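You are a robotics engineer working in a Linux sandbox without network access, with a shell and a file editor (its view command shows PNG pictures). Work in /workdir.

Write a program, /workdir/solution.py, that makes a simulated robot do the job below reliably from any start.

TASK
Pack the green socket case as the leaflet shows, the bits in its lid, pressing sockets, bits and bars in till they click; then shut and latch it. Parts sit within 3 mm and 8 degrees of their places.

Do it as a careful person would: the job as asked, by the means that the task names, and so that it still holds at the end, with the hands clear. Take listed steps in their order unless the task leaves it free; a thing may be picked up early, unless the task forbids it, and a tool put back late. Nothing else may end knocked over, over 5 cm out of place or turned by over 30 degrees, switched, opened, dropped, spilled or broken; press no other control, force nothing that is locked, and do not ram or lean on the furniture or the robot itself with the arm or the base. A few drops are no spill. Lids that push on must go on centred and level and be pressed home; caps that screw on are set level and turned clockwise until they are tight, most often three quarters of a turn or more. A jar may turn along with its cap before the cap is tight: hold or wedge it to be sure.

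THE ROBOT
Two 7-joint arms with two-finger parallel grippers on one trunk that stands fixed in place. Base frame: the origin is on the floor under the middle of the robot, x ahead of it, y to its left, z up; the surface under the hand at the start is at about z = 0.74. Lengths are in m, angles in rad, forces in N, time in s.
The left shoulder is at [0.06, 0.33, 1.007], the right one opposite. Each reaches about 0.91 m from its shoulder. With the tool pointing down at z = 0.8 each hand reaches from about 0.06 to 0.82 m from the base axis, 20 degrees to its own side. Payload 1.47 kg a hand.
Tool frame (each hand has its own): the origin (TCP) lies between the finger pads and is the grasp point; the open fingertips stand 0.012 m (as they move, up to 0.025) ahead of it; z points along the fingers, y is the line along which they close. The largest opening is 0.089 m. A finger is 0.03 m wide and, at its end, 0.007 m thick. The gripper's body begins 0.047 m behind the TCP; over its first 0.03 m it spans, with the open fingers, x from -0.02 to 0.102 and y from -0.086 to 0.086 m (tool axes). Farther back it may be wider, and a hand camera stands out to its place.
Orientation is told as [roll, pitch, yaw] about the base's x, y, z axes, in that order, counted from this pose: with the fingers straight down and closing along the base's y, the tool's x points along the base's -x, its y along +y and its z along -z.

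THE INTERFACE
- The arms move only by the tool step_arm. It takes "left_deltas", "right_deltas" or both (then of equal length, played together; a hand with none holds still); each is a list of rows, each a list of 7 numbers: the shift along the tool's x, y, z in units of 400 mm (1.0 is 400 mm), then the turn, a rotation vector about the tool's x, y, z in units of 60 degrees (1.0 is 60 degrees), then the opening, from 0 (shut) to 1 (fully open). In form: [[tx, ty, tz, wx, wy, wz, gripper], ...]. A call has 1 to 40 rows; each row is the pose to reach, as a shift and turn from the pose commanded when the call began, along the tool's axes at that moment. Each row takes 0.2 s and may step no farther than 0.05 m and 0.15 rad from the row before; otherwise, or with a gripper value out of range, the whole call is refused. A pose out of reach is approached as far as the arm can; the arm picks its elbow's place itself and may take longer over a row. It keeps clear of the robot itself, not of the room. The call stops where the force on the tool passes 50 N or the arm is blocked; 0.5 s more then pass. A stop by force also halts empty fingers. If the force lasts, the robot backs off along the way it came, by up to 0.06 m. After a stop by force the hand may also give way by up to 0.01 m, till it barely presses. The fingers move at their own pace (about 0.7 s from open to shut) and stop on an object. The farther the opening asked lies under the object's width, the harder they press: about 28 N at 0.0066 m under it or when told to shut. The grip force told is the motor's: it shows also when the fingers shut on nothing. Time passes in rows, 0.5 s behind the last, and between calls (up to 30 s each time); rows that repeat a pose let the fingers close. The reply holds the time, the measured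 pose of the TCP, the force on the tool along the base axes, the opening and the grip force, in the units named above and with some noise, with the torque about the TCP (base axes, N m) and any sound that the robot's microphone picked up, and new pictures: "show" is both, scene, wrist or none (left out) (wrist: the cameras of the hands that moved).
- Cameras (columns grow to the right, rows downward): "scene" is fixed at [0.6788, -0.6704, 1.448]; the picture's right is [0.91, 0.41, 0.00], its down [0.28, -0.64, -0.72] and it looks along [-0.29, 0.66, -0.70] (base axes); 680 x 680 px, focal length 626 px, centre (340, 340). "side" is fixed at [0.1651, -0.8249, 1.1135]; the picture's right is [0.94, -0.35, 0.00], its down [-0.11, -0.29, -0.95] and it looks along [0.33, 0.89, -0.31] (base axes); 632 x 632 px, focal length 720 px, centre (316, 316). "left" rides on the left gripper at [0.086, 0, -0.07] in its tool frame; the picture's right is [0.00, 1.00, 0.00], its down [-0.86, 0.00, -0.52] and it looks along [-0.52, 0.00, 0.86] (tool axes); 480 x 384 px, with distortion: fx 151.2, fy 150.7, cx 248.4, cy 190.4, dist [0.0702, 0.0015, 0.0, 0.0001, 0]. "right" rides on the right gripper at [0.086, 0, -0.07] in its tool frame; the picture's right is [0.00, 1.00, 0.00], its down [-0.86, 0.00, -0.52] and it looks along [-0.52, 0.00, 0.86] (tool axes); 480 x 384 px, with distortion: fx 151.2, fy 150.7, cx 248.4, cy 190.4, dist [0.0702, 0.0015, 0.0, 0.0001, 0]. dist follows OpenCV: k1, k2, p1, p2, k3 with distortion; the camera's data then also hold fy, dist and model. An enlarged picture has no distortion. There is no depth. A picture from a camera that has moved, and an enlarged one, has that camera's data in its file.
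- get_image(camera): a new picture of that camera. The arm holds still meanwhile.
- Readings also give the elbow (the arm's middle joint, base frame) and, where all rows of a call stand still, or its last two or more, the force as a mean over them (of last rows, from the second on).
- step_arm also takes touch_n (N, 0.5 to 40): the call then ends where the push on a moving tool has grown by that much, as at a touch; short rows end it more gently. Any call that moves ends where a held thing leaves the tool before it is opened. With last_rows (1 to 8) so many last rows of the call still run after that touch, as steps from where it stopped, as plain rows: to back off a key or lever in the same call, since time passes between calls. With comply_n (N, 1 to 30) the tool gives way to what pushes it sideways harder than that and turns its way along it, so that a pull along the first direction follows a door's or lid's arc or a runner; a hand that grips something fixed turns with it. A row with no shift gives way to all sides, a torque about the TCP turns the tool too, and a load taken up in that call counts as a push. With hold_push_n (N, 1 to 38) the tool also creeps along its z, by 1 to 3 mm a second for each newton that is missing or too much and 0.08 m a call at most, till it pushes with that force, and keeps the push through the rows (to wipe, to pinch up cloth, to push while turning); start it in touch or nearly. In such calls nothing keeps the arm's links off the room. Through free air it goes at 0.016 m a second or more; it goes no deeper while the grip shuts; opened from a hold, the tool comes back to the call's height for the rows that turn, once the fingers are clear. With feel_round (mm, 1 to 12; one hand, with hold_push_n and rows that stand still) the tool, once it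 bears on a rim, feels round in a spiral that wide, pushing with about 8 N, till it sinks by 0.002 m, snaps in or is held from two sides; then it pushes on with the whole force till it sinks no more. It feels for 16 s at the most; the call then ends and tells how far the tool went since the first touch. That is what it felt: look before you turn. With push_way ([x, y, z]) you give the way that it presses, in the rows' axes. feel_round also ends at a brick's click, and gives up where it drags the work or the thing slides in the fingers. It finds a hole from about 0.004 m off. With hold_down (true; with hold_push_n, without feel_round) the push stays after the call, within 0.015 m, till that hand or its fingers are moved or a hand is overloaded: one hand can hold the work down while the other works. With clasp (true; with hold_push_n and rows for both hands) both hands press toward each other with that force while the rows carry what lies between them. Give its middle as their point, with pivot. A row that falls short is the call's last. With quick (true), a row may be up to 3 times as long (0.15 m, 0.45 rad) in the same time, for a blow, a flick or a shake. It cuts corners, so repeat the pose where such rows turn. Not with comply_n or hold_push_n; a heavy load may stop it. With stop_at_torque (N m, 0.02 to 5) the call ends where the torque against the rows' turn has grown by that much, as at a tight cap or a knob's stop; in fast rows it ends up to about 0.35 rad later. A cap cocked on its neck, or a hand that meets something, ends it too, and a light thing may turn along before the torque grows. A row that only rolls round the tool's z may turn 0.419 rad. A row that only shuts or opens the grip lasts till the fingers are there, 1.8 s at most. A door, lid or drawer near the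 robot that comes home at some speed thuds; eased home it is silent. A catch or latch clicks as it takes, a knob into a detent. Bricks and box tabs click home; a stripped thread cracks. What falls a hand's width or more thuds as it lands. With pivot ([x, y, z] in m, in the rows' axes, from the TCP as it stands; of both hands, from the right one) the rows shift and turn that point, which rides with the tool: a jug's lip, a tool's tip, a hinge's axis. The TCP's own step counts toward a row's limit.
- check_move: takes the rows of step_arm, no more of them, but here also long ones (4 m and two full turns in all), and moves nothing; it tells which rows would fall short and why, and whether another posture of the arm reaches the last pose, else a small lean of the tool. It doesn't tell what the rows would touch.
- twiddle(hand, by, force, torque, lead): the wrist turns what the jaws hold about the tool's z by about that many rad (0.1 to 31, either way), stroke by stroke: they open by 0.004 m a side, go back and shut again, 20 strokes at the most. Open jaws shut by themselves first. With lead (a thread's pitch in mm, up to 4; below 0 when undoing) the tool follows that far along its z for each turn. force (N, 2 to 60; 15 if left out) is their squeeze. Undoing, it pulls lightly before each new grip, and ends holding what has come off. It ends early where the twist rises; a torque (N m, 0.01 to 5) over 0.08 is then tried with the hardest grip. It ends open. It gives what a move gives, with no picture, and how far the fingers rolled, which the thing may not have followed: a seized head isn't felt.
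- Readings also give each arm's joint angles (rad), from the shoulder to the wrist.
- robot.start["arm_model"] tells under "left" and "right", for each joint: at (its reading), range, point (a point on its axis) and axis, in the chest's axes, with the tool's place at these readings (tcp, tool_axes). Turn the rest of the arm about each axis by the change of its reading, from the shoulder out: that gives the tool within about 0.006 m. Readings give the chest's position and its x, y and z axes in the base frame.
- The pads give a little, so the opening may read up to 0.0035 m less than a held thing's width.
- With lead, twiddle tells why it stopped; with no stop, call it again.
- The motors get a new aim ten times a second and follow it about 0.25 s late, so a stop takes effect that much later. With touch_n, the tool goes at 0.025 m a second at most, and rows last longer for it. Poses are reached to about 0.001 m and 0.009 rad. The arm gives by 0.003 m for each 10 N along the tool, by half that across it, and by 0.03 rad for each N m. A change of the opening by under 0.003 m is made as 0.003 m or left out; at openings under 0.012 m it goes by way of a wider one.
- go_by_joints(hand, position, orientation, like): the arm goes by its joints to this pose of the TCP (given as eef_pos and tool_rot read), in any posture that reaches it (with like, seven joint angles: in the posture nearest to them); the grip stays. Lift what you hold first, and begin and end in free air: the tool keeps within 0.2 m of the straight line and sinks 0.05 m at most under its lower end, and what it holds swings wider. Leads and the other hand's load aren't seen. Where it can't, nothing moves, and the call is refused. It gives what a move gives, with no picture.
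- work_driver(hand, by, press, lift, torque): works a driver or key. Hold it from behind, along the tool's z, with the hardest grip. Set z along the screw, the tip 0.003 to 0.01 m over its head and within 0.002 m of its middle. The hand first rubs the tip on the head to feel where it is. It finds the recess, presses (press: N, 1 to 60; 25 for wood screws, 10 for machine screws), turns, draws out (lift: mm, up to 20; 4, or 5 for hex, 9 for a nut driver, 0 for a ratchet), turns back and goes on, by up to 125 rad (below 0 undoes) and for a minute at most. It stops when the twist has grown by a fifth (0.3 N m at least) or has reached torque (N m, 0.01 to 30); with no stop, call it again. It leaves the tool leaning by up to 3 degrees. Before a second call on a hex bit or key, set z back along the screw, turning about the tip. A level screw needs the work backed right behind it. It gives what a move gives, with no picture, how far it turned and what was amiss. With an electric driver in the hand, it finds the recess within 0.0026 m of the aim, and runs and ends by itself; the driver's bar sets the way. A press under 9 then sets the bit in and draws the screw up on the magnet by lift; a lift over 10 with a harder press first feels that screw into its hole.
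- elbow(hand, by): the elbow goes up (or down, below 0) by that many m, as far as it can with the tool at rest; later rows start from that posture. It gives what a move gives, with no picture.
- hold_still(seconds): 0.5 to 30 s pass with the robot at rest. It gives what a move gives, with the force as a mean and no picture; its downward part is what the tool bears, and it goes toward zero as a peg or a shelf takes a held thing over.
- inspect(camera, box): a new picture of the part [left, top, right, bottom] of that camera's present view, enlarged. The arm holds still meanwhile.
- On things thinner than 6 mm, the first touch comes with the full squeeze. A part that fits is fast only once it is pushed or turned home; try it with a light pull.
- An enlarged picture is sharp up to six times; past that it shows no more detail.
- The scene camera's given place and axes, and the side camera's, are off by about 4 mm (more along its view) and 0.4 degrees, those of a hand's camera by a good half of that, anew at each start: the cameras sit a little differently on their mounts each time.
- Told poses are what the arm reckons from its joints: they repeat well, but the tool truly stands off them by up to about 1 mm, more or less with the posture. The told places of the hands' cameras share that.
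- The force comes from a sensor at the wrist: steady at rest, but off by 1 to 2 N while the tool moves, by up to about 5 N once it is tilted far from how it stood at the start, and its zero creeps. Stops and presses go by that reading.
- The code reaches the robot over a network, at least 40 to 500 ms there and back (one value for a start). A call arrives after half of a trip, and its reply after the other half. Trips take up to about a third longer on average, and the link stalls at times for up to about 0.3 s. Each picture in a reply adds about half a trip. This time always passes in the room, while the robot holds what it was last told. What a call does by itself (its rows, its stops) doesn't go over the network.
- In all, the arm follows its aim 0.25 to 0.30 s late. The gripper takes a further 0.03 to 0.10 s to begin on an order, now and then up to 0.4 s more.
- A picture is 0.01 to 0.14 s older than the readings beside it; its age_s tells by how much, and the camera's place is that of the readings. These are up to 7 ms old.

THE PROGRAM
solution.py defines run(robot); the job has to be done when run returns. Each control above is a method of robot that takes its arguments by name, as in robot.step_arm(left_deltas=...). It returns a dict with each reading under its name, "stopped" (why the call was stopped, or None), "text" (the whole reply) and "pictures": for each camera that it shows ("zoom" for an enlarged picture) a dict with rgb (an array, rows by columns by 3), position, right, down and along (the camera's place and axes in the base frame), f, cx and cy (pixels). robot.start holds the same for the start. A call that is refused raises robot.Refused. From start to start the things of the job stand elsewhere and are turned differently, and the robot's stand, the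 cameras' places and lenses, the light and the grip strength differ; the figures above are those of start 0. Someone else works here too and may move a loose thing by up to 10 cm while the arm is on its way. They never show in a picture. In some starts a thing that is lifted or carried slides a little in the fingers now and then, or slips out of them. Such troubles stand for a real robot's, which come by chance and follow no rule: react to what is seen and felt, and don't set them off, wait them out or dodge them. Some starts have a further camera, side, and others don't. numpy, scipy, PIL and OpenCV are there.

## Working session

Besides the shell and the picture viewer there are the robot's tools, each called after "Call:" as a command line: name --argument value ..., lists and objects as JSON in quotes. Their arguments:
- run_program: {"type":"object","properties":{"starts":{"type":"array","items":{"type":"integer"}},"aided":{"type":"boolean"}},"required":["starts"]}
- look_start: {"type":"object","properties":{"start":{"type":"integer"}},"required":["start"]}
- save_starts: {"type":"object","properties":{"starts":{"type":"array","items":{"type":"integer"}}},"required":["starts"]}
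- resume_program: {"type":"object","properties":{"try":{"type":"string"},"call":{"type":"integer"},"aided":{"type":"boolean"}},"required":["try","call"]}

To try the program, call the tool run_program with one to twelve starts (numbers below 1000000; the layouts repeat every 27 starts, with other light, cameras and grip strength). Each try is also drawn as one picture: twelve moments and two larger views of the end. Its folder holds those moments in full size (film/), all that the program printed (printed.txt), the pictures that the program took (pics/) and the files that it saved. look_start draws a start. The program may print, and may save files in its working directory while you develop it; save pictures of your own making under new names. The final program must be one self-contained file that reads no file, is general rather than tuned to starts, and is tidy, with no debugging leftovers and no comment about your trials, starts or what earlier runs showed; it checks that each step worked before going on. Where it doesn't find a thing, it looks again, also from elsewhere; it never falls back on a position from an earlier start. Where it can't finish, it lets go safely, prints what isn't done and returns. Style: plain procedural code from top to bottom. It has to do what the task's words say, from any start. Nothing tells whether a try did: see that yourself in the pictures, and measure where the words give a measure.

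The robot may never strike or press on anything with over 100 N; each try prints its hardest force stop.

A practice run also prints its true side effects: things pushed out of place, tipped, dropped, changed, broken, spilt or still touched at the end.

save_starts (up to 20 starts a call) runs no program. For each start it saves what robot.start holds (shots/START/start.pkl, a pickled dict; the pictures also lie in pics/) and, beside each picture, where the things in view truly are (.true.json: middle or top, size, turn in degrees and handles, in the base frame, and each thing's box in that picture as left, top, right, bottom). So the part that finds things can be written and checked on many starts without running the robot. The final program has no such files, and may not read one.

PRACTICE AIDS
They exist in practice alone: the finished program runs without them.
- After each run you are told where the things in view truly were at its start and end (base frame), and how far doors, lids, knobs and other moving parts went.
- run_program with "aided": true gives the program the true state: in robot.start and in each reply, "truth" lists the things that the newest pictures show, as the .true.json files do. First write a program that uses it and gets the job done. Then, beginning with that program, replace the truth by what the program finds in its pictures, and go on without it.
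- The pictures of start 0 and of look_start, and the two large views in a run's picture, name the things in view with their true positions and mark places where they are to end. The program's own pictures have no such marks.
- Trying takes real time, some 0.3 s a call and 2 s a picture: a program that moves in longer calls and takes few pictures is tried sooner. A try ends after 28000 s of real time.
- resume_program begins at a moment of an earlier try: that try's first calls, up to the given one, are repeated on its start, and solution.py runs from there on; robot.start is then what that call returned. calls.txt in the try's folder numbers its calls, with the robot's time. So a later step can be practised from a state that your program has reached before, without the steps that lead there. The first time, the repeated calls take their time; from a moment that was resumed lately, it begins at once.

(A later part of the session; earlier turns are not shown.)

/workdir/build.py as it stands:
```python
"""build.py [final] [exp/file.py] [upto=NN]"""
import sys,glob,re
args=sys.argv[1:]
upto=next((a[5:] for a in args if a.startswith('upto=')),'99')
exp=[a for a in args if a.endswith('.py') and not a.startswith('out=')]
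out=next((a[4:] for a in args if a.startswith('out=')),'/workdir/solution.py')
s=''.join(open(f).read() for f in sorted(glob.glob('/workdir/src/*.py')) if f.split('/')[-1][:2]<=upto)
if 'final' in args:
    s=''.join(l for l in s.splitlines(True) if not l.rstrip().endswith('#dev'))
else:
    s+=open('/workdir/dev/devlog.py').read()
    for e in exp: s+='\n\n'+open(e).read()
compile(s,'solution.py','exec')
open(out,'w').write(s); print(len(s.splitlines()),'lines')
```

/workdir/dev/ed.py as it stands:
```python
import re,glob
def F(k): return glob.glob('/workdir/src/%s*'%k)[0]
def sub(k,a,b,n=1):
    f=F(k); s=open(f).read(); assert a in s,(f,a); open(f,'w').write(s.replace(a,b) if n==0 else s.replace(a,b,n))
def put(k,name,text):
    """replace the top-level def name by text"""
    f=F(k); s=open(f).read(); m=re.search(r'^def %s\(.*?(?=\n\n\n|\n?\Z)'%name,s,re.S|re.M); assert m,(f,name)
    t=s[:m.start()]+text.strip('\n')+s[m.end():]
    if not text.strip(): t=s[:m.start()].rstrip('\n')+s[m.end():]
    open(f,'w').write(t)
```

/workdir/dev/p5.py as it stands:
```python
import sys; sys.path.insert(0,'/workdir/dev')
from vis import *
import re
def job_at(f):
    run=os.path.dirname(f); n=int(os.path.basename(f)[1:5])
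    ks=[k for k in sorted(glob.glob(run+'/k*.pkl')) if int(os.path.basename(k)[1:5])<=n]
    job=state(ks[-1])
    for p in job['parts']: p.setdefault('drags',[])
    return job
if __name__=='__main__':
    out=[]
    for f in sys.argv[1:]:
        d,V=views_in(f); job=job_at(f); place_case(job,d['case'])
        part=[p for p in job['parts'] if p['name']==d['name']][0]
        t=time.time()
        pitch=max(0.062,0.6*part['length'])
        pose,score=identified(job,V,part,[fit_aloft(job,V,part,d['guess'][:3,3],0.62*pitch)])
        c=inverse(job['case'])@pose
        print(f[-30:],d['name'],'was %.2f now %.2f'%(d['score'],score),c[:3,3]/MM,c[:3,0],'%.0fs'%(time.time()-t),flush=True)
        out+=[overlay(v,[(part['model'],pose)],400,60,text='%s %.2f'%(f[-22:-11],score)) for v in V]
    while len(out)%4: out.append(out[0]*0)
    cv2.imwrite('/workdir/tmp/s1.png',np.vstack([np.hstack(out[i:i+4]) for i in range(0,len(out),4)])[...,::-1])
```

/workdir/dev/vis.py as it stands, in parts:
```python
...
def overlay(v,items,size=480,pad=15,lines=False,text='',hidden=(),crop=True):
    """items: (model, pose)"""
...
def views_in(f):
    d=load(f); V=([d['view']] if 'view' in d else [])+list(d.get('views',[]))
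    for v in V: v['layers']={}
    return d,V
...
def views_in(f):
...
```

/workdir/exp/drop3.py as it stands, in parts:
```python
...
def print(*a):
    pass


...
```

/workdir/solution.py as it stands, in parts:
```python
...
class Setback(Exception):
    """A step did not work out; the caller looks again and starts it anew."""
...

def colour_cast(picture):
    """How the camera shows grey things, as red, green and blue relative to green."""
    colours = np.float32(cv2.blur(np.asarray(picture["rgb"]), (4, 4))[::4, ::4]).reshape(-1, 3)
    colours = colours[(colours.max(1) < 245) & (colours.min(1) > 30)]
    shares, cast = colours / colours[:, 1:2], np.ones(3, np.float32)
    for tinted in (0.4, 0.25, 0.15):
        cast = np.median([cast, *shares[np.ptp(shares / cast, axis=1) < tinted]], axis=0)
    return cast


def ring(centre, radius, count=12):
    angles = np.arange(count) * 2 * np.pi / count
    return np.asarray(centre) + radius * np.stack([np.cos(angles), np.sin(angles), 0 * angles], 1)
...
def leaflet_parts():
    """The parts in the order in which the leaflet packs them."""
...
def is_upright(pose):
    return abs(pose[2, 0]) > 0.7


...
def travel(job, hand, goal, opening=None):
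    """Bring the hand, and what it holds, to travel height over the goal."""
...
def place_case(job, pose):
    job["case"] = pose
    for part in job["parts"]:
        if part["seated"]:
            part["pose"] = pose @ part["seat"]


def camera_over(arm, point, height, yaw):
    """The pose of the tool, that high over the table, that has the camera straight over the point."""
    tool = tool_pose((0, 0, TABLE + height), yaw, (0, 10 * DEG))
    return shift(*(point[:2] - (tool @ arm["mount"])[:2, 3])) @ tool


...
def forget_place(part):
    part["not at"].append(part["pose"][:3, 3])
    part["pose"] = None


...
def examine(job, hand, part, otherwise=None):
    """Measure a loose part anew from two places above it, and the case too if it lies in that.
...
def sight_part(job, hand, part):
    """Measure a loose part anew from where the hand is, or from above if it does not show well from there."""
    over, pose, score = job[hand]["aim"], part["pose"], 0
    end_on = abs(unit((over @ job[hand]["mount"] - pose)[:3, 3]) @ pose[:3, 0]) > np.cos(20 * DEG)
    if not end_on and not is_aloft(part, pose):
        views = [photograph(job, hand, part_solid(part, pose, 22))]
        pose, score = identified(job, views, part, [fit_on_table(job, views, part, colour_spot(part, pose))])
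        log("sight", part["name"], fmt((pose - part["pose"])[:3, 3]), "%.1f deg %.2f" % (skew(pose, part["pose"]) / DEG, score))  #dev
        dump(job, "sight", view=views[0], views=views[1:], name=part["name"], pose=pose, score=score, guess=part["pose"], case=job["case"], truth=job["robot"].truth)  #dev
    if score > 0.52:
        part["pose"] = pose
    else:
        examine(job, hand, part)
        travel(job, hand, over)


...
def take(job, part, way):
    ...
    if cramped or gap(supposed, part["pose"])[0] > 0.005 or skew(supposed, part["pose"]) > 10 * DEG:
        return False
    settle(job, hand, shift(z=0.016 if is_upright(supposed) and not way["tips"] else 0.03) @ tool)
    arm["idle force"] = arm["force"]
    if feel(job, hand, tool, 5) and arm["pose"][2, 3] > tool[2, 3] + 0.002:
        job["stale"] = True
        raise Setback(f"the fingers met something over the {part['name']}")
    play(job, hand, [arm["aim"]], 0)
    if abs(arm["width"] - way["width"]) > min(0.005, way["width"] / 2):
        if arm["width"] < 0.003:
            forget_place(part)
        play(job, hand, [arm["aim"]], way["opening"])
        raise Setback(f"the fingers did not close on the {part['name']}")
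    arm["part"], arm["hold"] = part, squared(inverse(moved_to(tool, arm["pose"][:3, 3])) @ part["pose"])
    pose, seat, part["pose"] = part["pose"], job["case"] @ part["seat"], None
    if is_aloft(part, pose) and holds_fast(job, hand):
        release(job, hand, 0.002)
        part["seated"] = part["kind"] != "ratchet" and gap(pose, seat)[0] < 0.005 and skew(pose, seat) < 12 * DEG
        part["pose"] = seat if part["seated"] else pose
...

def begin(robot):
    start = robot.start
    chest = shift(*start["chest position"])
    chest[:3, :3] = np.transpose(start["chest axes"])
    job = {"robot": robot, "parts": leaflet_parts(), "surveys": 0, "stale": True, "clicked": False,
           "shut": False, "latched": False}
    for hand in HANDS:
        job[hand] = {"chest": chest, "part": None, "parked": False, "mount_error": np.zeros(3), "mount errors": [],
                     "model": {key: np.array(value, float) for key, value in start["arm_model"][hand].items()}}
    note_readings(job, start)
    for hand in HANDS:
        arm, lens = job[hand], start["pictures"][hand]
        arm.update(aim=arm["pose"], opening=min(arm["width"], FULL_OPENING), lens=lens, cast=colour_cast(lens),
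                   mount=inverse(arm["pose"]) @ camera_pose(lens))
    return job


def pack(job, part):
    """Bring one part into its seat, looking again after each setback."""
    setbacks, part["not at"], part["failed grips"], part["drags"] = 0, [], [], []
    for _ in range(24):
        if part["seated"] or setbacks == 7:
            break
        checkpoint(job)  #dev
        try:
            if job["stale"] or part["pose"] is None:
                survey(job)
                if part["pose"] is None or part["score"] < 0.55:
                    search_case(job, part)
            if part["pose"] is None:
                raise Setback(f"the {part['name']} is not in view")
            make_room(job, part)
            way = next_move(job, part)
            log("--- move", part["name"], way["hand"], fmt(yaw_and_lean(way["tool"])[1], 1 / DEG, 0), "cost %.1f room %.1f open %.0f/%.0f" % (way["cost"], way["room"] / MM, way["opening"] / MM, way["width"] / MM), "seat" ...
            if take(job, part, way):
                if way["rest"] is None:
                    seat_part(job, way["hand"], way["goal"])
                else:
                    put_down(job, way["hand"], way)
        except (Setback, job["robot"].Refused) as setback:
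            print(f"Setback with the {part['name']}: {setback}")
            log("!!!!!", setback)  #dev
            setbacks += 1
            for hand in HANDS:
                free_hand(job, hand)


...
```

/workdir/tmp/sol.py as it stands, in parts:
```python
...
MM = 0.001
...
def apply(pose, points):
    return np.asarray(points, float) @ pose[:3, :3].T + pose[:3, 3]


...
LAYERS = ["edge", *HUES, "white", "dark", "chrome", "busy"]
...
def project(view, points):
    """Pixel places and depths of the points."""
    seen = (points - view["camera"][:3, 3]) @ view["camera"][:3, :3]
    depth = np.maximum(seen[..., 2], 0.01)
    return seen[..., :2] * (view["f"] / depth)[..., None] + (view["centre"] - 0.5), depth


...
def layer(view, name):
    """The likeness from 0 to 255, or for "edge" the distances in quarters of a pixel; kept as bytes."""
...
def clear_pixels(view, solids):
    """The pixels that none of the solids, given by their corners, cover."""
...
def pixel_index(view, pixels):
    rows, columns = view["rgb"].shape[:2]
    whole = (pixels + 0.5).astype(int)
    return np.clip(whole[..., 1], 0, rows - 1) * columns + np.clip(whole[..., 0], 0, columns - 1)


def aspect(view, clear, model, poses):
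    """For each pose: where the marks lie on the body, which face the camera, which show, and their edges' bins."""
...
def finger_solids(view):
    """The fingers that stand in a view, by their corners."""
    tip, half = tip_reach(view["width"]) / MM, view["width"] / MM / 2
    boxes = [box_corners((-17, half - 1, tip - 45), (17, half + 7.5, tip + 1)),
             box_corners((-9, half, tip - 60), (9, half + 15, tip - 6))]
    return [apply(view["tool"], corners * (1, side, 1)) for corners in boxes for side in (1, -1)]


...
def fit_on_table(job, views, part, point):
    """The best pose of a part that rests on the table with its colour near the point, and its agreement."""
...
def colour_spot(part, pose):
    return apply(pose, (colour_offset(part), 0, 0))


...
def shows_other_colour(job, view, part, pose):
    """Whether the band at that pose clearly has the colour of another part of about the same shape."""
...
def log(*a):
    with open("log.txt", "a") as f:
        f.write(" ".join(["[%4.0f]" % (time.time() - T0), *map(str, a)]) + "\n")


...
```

```bash
cd /workdir; cat > dev/p16.py <<'E'
import sys; sys.path.insert(0,'/workdir/dev')
from p5 import *
out=[]
for n in ('0381','0385','0437','0441'):
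    f='runs/042_start330/d%s_sight.pkl'%n
    d,V=views_in(f); job=job_at(f)
    part=[p for p in job['parts'] if p['name']==d['name']][0]
    pose,score=fit_on_table(job,V,part,colour_spot(part,d['guess']))
    print(n,'%.2f'%score,pose[:3,3]/MM,pose[:3,0],[shows_other_colour(job,v,part,pose) for v in V])
    for v in V:
        model=part['model']; on_band = model[(model[:, 10] == LAYERS.index(part["colour"])) & (model[:, 11] > 0)]
        points, _, shown, _ = aspect(v, clear_pixels(v, finger_solids(v)), on_band, pose[None])
        px = pixel_index(v, project(v, apply(pose, points[shown]))[0])
        h,s,val=np.float32(layer(v,'hsv').reshape(-1,3)[px]).T
        print('   ',shown.sum(),h.round().astype(int)[:14],s.round(2)[:14])
    out+=[overlay(v,[],300,60,text=n) if 0 else overlay(v,[(part['model'][::40],pose)],300,70,text='%s %.2f'%(n,score)) for v in V]
cv2.imwrite('/workdir/tmp/s1.png',np.vstack([np.hstack(out[i:i+3]) for i in range(0,len(out),3)])[...,::-1])
E
timeout 120 python3 dev/p16.py
```

```text
0381 0.00 [538.   108.54 752.  ] [-0.5   0.87  0.  ] [True]
    12 [205 202 203 206 205 206 205 205 206 206 205 202] [0.23 0.07 0.07 0.41 0.23 0.23 0.29 0.29 0.48 0.47 0.29 0.07]
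0385 0.00 [536. 112. 755.] [ 0.  0. -1.] [False, False]
    0 [] []
    0 [] []
0437 0.50 [625.47 115.18 755.  ] [ 0. -0.  1.] [True]
    10 [202 193 153 204 178 132 208 171 177 196] [0.07 0.05 0.03 0.04 0.02 0.03 0.05 0.04 0.06 0.11]
0441 0.63 [625.46 116.46 755.  ] [0. 0. 1.] [False, False]
    0 [] []
    0 [] []
```

View /workdir/tmp/s1.png

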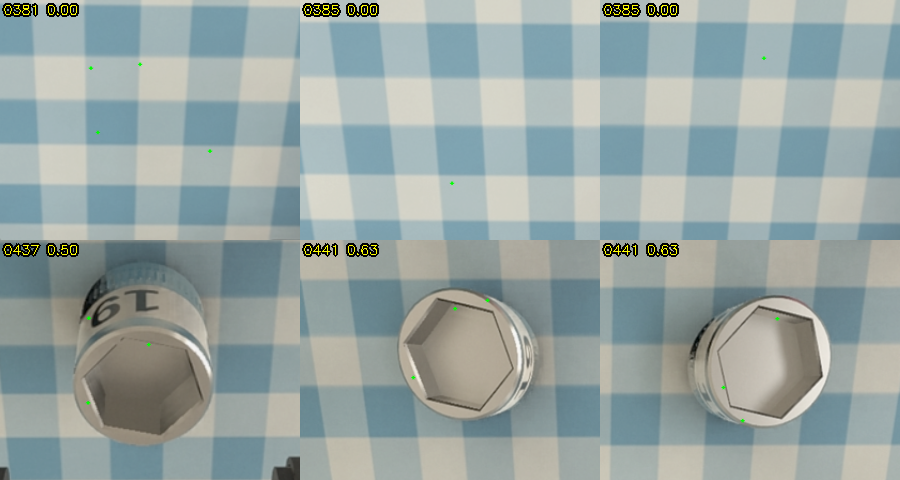

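```bash
cd /workdir; cp -r src src_042; cat > tmp/e1.py <<'E'
import sys; sys.path.insert(0,'/workdir/dev')
from ed import *
put('30','colour_cast','''def colour_cast(picture):
    """How the camera shows grey things, as red, green and blue relative to green.

    The estimate begins with the lower half of the picture, most of which is the grey gripper."""
    coarse, cast = np.float32(cv2.blur(np.asarray(picture["rgb"]), (4, 4))[::4, ::4]), np.ones(3, np.float32)
    lower_half = coarse[len(coarse) // 2:]
    for region, tinted in [(lower_half, 0.4), (lower_half, 0.25), (lower_half, 0.15), (coarse, 0.15)]:
        colours = region[(region.max(2) < 245) & (region.min(2) > 30)]
        shares = colours / colours[:, 1:2]
        cast = np.median([cast, *shares[np.ptp(shares / cast, axis=1) < tinted]], axis=0)
    return cast
''')
sub('55','''    over, pose, score = job[hand]["aim"], part["pose"], 0
''','''    over, pose, score, views = job[hand]["aim"], part["pose"], 0, []
''')
sub('55','''        part["pose"] = pose
    else:
        examine(job, hand, part)
        travel(job, hand, over)
''','''        part["pose"] = pose
        return
    examine(job, hand, part)
    if is_upright(part["pose"]) and any(shows_other_colour(job, view, part, part["pose"]) for view in views):
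        forget_place(part)
        raise Setback(f"what stands there is not the {part['name']}")
    travel(job, hand, over)
''')
sub('90','''def begin(robot):''','''MOST_SURVEYS = 20


def begin(robot):''')
sub('90','''        if part["seated"] or setbacks == 7:
''','''        must_look = job["stale"] or part["pose"] is None
        if part["seated"] or setbacks == 7 or (must_look and job["surveys"] >= MOST_SURVEYS):
''')
sub('90','''            if job["stale"] or part["pose"] is None:
''','''            if must_look:
''')
E
python3 tmp/e1.py; diff -r src_042 src | grep -c '^[<>]'
cat > dev/p17.py <<'E'
import sys; sys.path.insert(0,'/workdir/dev')
from p5 import *
import pickle
print(colour_cast({'rgb':cv2.imread('runs/042_start323/pics/000_right.png')[...,::-1].copy()}), colour_cast({'rgb':cv2.imread('runs/042_start323/pics/000_left.png')[...,::-1].copy()}).dtype)
for run in sorted(glob.glob('runs/0*')):
    fs=sorted(glob.glob(run+'/d*_sight.pkl'))
    if '323' in run: fs=fs[:40]
    for a,b in zip(fs,fs[1:]):
        if int(b[-14:-10])-int(a[-14:-10])>5: continue
        e,W=views_in(b)
        if len(W)<2 or e['score']<=0.45 or not is_upright(e['pose']): continue
        d,V=views_in(a)
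        if len(V)!=1 or d['name']!=e['name']: continue
        job={'parts':leaflet_parts()}; part=[p for p in job['parts'] if p['name']==d['name']][0]
        print(b[5:-10],d['name'],'%.2f %.2f'%(d['score'],e['score']),shows_other_colour(job,V[0],part,e['pose']),flush=True)
E
timeout 150 python3 dev/p17.py; python3 build.py final; timeout 100 python3 dev/check.py /workdir/solution.py all
```

```text
32
[1.06 1.   0.95] float32
2448 lines
long []
checked
Traceback (most recent call last):
  File "/workdir/dev/p17.py", line 10, in <module>
    e,W=views_in(b)
        ~~~~~~~~^^^
  File "/workdir/dev/vis.py", line 74, in views_in
    j=pickle.load(open(sorted(glob.glob(run+'/k*.pkl'))[0],'rb'))
                       ~~~~~~~~~~~~~~~~~~~~~~~~~~~~~~~~^^^
IndexError: list index out of range
```

```bash
cd /workdir; sed -i "s|    if '323' in run: fs=fs\[:40\]|    if '323' in run: fs=fs[:40]\n    if not glob.glob(run+'/k*.pkl'): continue|" dev/p17.py; timeout 200 python3 dev/p17.py; head -c 1800 solution.py; df -h /workdir | tail -1
```

```text
[1.06 1.   0.95] float32
042_start330/d0441 17 mm socket 0.00 0.63 False
042_start330/d0498 17 mm socket 0.41 0.61 True
042_start330/d0505 17 mm socket 0.00 0.62 True
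042_start330/d0559 17 mm socket 0.46 0.68 False
042_start330/d0612 17 mm socket 0.46 0.67 False
042_start330/d0665 17 mm socket 0.46 0.67 False
042_start330/d0716 17 mm socket 0.00 0.64 False
042_start330/d0723 17 mm socket 0.00 0.68 False
"""Pack the socket case, then shut and latch it."""
import itertools

import cv2
import numpy as np
from scipy import ndimage, optimize
from scipy.spatial.transform import Rotation

MM = 0.001
DEG = np.pi / 180
HANDS = ("left", "right")


class Setback(Exception):
    """A step did not work out; the caller looks again and starts it anew."""


# ---------------------------------------------------------------- geometry

UP = np.array([0.0, 0.0, 1.0])
DOWN = np.diag([-1.0, 1.0, -1.0, 1.0])


def shift(x=0.0, y=0.0, z=0.0):
    pose = np.eye(4)
    pose[:3, 3] = x, y, z
    return pose


def turn(x=0.0, y=0.0, z=0.0):
    pose = np.eye(4)
    pose[:3, :3] = cv2.Rodrigues(np.array([x, y, z], float))[0]
    return pose


def inverse(pose):
    return np.linalg.inv(pose)


def moved_to(pose, position):
    return shift(*(position - pose[:3, 3])) @ pose


def apply(pose, points):
    return np.asarray(points, float) @ pose[:3, :3].T + pose[:3, 3]


def rotation_vector(pose):
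    return Rotation.from_matrix(pose[..., :3, :3]).as_rotvec()


def norm(vectors):
    return np.linalg.norm(vectors, axis=-1)


def unit(vectors):
    return vectors / np.maximum(norm(vectors), 1e-12)[..., None]


def wrap(angle):
    return (angle + np.pi) % (2 * np.pi) - np.pi


def heading(vector):
    return np.arctan2(vector[1], vector[0])


def gap(a, b):
    """Distance and angle between two poses."""
    cosine = (np.sum(a[:3, :3] * b[:3, :3]) - 1) / 2
    return norm(a[:3, 3] - b[:3, 3]), np.arccos(np.clip(cosine, -1, 1))


def tool_pose(position, yaw, lean=(0.0, 0.0)):
    return shift(*position) @ turn(z=yaw) @ turn(lean[0], lean[1]) @ DOWN


def yaw_and_lean(pose):
    upright = pose @ DOWN
    yaw = np.arctan2(upright[1, 0] - upright[0, 1], upright[0, 0] + upright[1, 1])
    return yaw, rotat/dev/vda        252G   22G   60G  27% /
```

```bash
cd /workdir; cat > dev/p18.py <<'E'
import glob,re,collections,numpy as np
D=collections.defaultdict(list)
for f in sorted(glob.glob('runs/0[34]*/log.txt')):
    cur=None
    for l in open(f):
        m=re.search(r'--- move (\d+ mm socket) .* open \d+/(\d+)',l)
        if m: cur=(m[1],int(m[2])); continue
        if '--- ' in l: cur=None
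        m=re.search(r' w ([\d.]+)/0.0 g',l)
        if m and cur: D[cur].append((float(m[1]),f[5:-8])); cur=None
for k in sorted(D):
    v=np.array([x for x,_ in D[k]]); med=np.median(v)
    print(k,len(v),np.percentile(v,[5,50,95]).round(1),[(x,r[4:]) for x,r in D[k] if x-med>0.8 or -5<x-med<-1.2][:9])
E
python3 dev/p18.py
cat > dev/p19.py <<'E'
import sys; sys.path.insert(0,'/workdir/dev')
from p5 import *
parts={p['name']:p for p in leaflet_parts()}
R=[]
for run in sorted(glob.glob('runs/0*')):
    if not glob.glob(run+'/k*.pkl'): continue
    fs=sorted(glob.glob(run+'/d*_sight.pkl'))[:60]
    for a,b in zip(fs,fs[1:]+[None]):
        d,V=views_in(a); part=parts[d['name']]
        if len(V)!=1 or part['colour']=='white': continue
        pose=d['pose']; tag='direct'
        if d['score']<=0.52:
            if not b: continue
            e,W=views_in(b)
            if len(W)<2 or e['score']<=0.45 or e['name']!=d['name']: continue
            pose=e['pose']; tag='close'
        if not is_upright(pose): continue
        v=V[0]; model=part['model']; on_band = model[(model[:, 10] == LAYERS.index(part["colour"])) & (model[:, 11] > 0)]
        points, _, shown, _ = aspect(v, clear_pixels(v, finger_solids(v)), on_band, pose[None])
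        if shown.sum()<8: print('few',a,shown.sum()); continue
        px = pixel_index(v, project(v, apply(pose, points[shown]))[0])
        h,s,val=np.float32(layer(v,'hsv').reshape(-1,3)[px]).T
        R.append((float(np.percentile(s,75)),float(np.median(s)),float(s.max()),a[5:-10],d['name'],tag))
R.sort(); print(len(R))
for r in R[:16]: print('%.2f %.2f %.2f'%r[:3],*r[3:])
E
timeout 200 python3 dev/p19.py | tail -22
```

```text
('10 mm socket', 17) 66 [16.6 16.7 16.9] []
('10 mm socket', 30) 2 [29.9 29.9 29.9] []
('11 mm socket', 18) 80 [ 0.  17.2 17.7] []
('11 mm socket', 30) 1 [0. 0. 0.] []
('12 mm socket', 18) 77 [ 0.  18.  18.4] []
('12 mm socket', 30) 2 [0. 0. 0.] []
('13 mm socket', 19) 73 [ 0.  18.7 19.2] []
('14 mm socket', 20) 83 [ 0.  19.6 20.1] [(20.5, 'start18')]
('14 mm socket', 30) 3 [ 3.  30.  30.4] []
('15 mm socket', 22) 80 [ 0.  21.6 22.1] [(23.2, 'start310')]
('17 mm socket', 24) 82 [ 0.  23.6 25.7] [(25.9, 'start330'), (25.7, 'start330'), (25.7, 'start330'), (25.9, 'start330'), (25.9, 'start330'), (25.7, 'start330')]
('17 mm socket', 30) 1 [30.1 30.1 30.1] []
('19 mm socket', 26) 37 [ 0.   0.  25.7] [(25.5, 'start10'), (26.0, 'start3'), (25.5, 'start3'), (25.6, 'start321'), (25.9, 'start322'), (25.7, 'start330')]
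few runs/019_start136/d0606_sight.pkl 0
few runs/027_start179/d0120_sight.pkl 0
few runs/029_start195/d1149_sight.pkl 0
few runs/034_start283/d0740_sight.pkl 0
few runs/037_start310/d0876_sight.pkl 0
865
0.08 0.05 0.22 042_start330/d0661 17 mm socket close
0.09 0.07 0.23 042_start330/d0719 17 mm socket close
0.13 0.06 0.18 042_start330/d0494 17 mm socket close
0.15 0.02 0.16 042_start330/d0501 17 mm socket close
0.16 0.08 0.38 042_start330/d0555 17 mm socket close
0.18 0.09 0.21 042_start330/d0608 17 mm socket close
0.19 0.11 0.20 042_start330/d0437 17 mm socket close
0.19 0.15 0.28 042_start330/d0712 17 mm socket close
0.24 0.22 0.27 027_start179/d0994 17 mm socket direct
0.25 0.23 0.31 030_start224/d0529 17 mm socket direct
0.26 0.26 0.28 024_start149/d0562 17 mm socket direct
0.27 0.23 0.28 042_start330/d1170 17 mm socket direct
0.27 0.23 0.33 032_start234/d0579 17 mm socket direct
0.27 0.25 0.32 029_start189/d1023 17 mm socket direct
0.27 0.26 0.31 019_start138/d0383 17 mm socket direct
0.27 0.24 0.31 019_start139/d0488 17 mm socket direct
```

```bash
cd /workdir; cat > tmp/e2.py <<'E'
import sys; sys.path.insert(0,'/workdir/dev')
from ed import *
sub('70','''    if abs(arm["width"] - way["width"]) > min(0.005, way["width"] / 2):
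        if arm["width"] < 0.003:
''','''    larger_size = part["kind"] == "socket" and is_upright(supposed) and arm["width"] > way["width"] + 1.4 * MM
    if larger_size or abs(arm["width"] - way["width"]) > min(0.005, way["width"] / 2):
        if larger_size or arm["width"] < 0.003:
''')
E
python3 tmp/e2.py; python3 build.py final; timeout 100 python3 dev/check.py /workdir/solution.py all; grep -n "larger_size\|MOST_SURVEYS\|must_look" solution.py; grep -n "#dev\|log(\|dump(\|open(\|truth" solution.py; cp solution.py tmp/final_043.py
```

```text
2449 lines
long []
checked
1762:    larger_size = part["kind"] == "socket" and is_upright(supposed) and arm["width"] > way["width"] + 1.4 * MM
1763:    if larger_size or abs(arm["width"] - way["width"]) > min(0.005, way["width"] / 2):
1764:        if larger_size or arm["width"] < 0.003:
2351:MOST_SURVEYS = 20
2375:        must_look = job["stale"] or part["pose"] is None
2376:        if part["seated"] or setbacks == 7 or (must_look and job["surveys"] >= MOST_SURVEYS):
2379:            if must_look:
```

Call:
run_program --starts '[323,330]'

```text
start 323: the program ran to its end; ended at 1564 s after 1160 calls; force stops 1, the hardest at 50 N; side effects: none; picture: runs/043_start323/film.png
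truly, at the start (base frame, m): green socket case middle [0.517, 0.0, 0.753], turned -90.0 degrees; large ratchet middle [0.724, -0.303, 0.753], turned -88.0 degrees; ten millimetre socket middle [0.559, 0.304, 0.748], turned 36.0 degrees; eleven millimetre socket middle [0.571, 0.191, 0.749], turned -14.0 degrees; twelve millimetre socket middle [0.678, 0.206, 0.749], turned 171.0 degrees; thirteen millimetre socket middle [0.627, 0.236, 0.75], turned -22.0 degrees; fourteen millimetre socket middle [0.808, 0.186, 0.75], turned 112.0 degrees; fifteen millimetre socket middle [0.528, 0.238, 0.751], turned 123.0 degrees; seventeen millimetre socket middle [0.452, 0.181, 0.752], turned -89.0 degrees; nineteen millimetre socket middle [0.832, 0.107, 0.755], turned -24.0 degrees; red bit socket middle [0.513, -0.191, 0.749], turned -12.0 degrees; orange bit socket middle [0.656, -0.202, 0.749], turned -59.0 degrees; yellow bit socket middle [0.647, -0.41, 0.749], turned -104.0 degrees; green bit socket middle [0.541, -0.374, 0.749], turned 71.0 degrees; blue bit socket middle [0.651, -0.291, 0.749], turned 61.0 degrees; purple bit socket middle [0.447, -0.218, 0.749], turned 134.0 degrees
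truly, at the end (base frame, m): green socket case middle [0.513, 0.0, 0.753], turned -90.0 degrees; large ratchet middle [0.467, -0.006, 0.759], turned -90.0 degrees; ten millimetre socket middle [0.561, 0.11, 0.76], turned -113.0 degrees; eleven millimetre socket middle [0.561, 0.08, 0.76], turned 163.0 degrees; twelve millimetre socket middle [0.561, 0.05, 0.76], turned 19.0 degrees; thirteen millimetre socket middle [0.561, 0.019, 0.76], turned 129.0 degrees; fourteen millimetre socket middle [0.561, -0.012, 0.76], turned -69.0 degrees; fifteen millimetre socket middle [0.561, -0.043, 0.76], turned -117.0 degrees; seventeen millimetre socket middle [0.562, -0.075, 0.76], turned 88.0 degrees; nineteen millimetre socket middle [0.562, -0.107, 0.76], turned -23.0 degrees; red bit socket middle [0.514, 0.105, 0.777], turned 90.0 degrees; orange bit socket middle [0.514, 0.07, 0.777], turned 90.0 degrees; yellow bit socket middle [0.514, 0.035, 0.777], turned 90.0 degrees; green bit socket middle [0.514, 0.0, 0.777], turned 90.0 degrees; blue bit socket middle [0.514, -0.035, 0.777], turned 89.0 degrees; purple bit socket middle [0.514, -0.07, 0.777], turned 90.0 degrees
Setback with the 13 mm socket: the 13 mm socket has not gone home
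Setback with the 13 mm socket: the fingers did not close on the 13 mm socket
Setback with the long bar: the fingers did not close on the long bar
The case is packed, shut and latched.

start 330: the program ran to its end; ended at 1437 s after 1071 calls; force stops 0; side effects: none; picture: runs/043_start330/film.png
truly, at the start (base frame, m): green socket case middle [0.525, -0.096, 0.753], turned -97.0 degrees; large ratchet middle [0.685, -0.485, 0.753], turned -87.0 degrees; ten millimetre socket middle [0.397, -0.112, 0.748], turned -103.0 degrees; eleven millimetre socket middle [0.386, -0.168, 0.749], turned 175.0 degrees; twelve millimetre socket middle [0.497, 0.188, 0.749], turned 93.0 degrees; thirteen millimetre socket middle [0.392, 0.088, 0.75], turned -143.0 degrees; fourteen millimetre socket middle [0.706, 0.088, 0.75], turned -173.0 degrees; fifteen millimetre socket middle [0.467, 0.119, 0.751], turned -87.0 degrees; seventeen millimetre socket middle [0.621, 0.166, 0.752], turned 177.0 degrees; nineteen millimetre socket middle [0.626, 0.116, 0.755], turned -103.0 degrees; red bit socket middle [0.391, -0.027, 0.749], turned -175.0 degrees; orange bit socket middle [0.568, -0.402, 0.749], turned 169.0 degrees; yellow bit socket middle [0.511, -0.287, 0.749], turned 59.0 degrees; green bit socket middle [0.474, -0.429, 0.749], turned 121.0 degrees; blue bit socket middle [0.374, -0.222, 0.749], turned 147.0 degrees; purple bit socket middle [0.652, -0.305, 0.749], turned 30.0 degrees
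truly, at the end (base frame, m): green socket case middle [0.523, -0.096, 0.753], turned -97.0 degrees; large ratchet middle [0.478, -0.097, 0.759], turned -97.0 degrees; ten millimetre socket middle [0.585, 0.007, 0.76], turned 109.0 degrees; eleven millimetre socket middle [0.581, -0.023, 0.76], turned -121.0 degrees; twelve millimetre socket middle [0.577, -0.053, 0.76], turned -94.0 degrees; thirteen millimetre socket middle [0.574, -0.084, 0.76], turned -34.0 degrees; fourteen millimetre socket middle [0.57, -0.115, 0.76], turned -1.0 degrees; fifteen millimetre socket middle [0.566, -0.146, 0.76], turned 86.0 degrees; seventeen millimetre socket middle [0.563, -0.177, 0.76], turned 17.0 degrees; nineteen millimetre socket middle [0.559, -0.208, 0.76], turned -111.0 degrees; red bit socket middle [0.537, 0.008, 0.777], turned 83.0 degrees; orange bit socket middle [0.533, -0.027, 0.777], turned 82.0 degrees; yellow bit socket middle [0.529, -0.062, 0.777], turned 85.0 degrees; green bit socket middle [0.525, -0.097, 0.777], turned 83.0 degrees; blue bit socket middle [0.521, -0.131, 0.777], turned 84.0 degrees; purple bit socket middle [0.517, -0.166, 0.777], turned 84.0 degrees
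Setback with the 10 mm socket: it has slipped out of the fingers
Setback with the 11 mm socket: the fingers did not close on the 11 mm socket
Setback with the 13 mm socket: it has slipped out of the fingers
Setback with the 17 mm socket: it has slipped out of the fingers
The case is packed, shut and latched.
```

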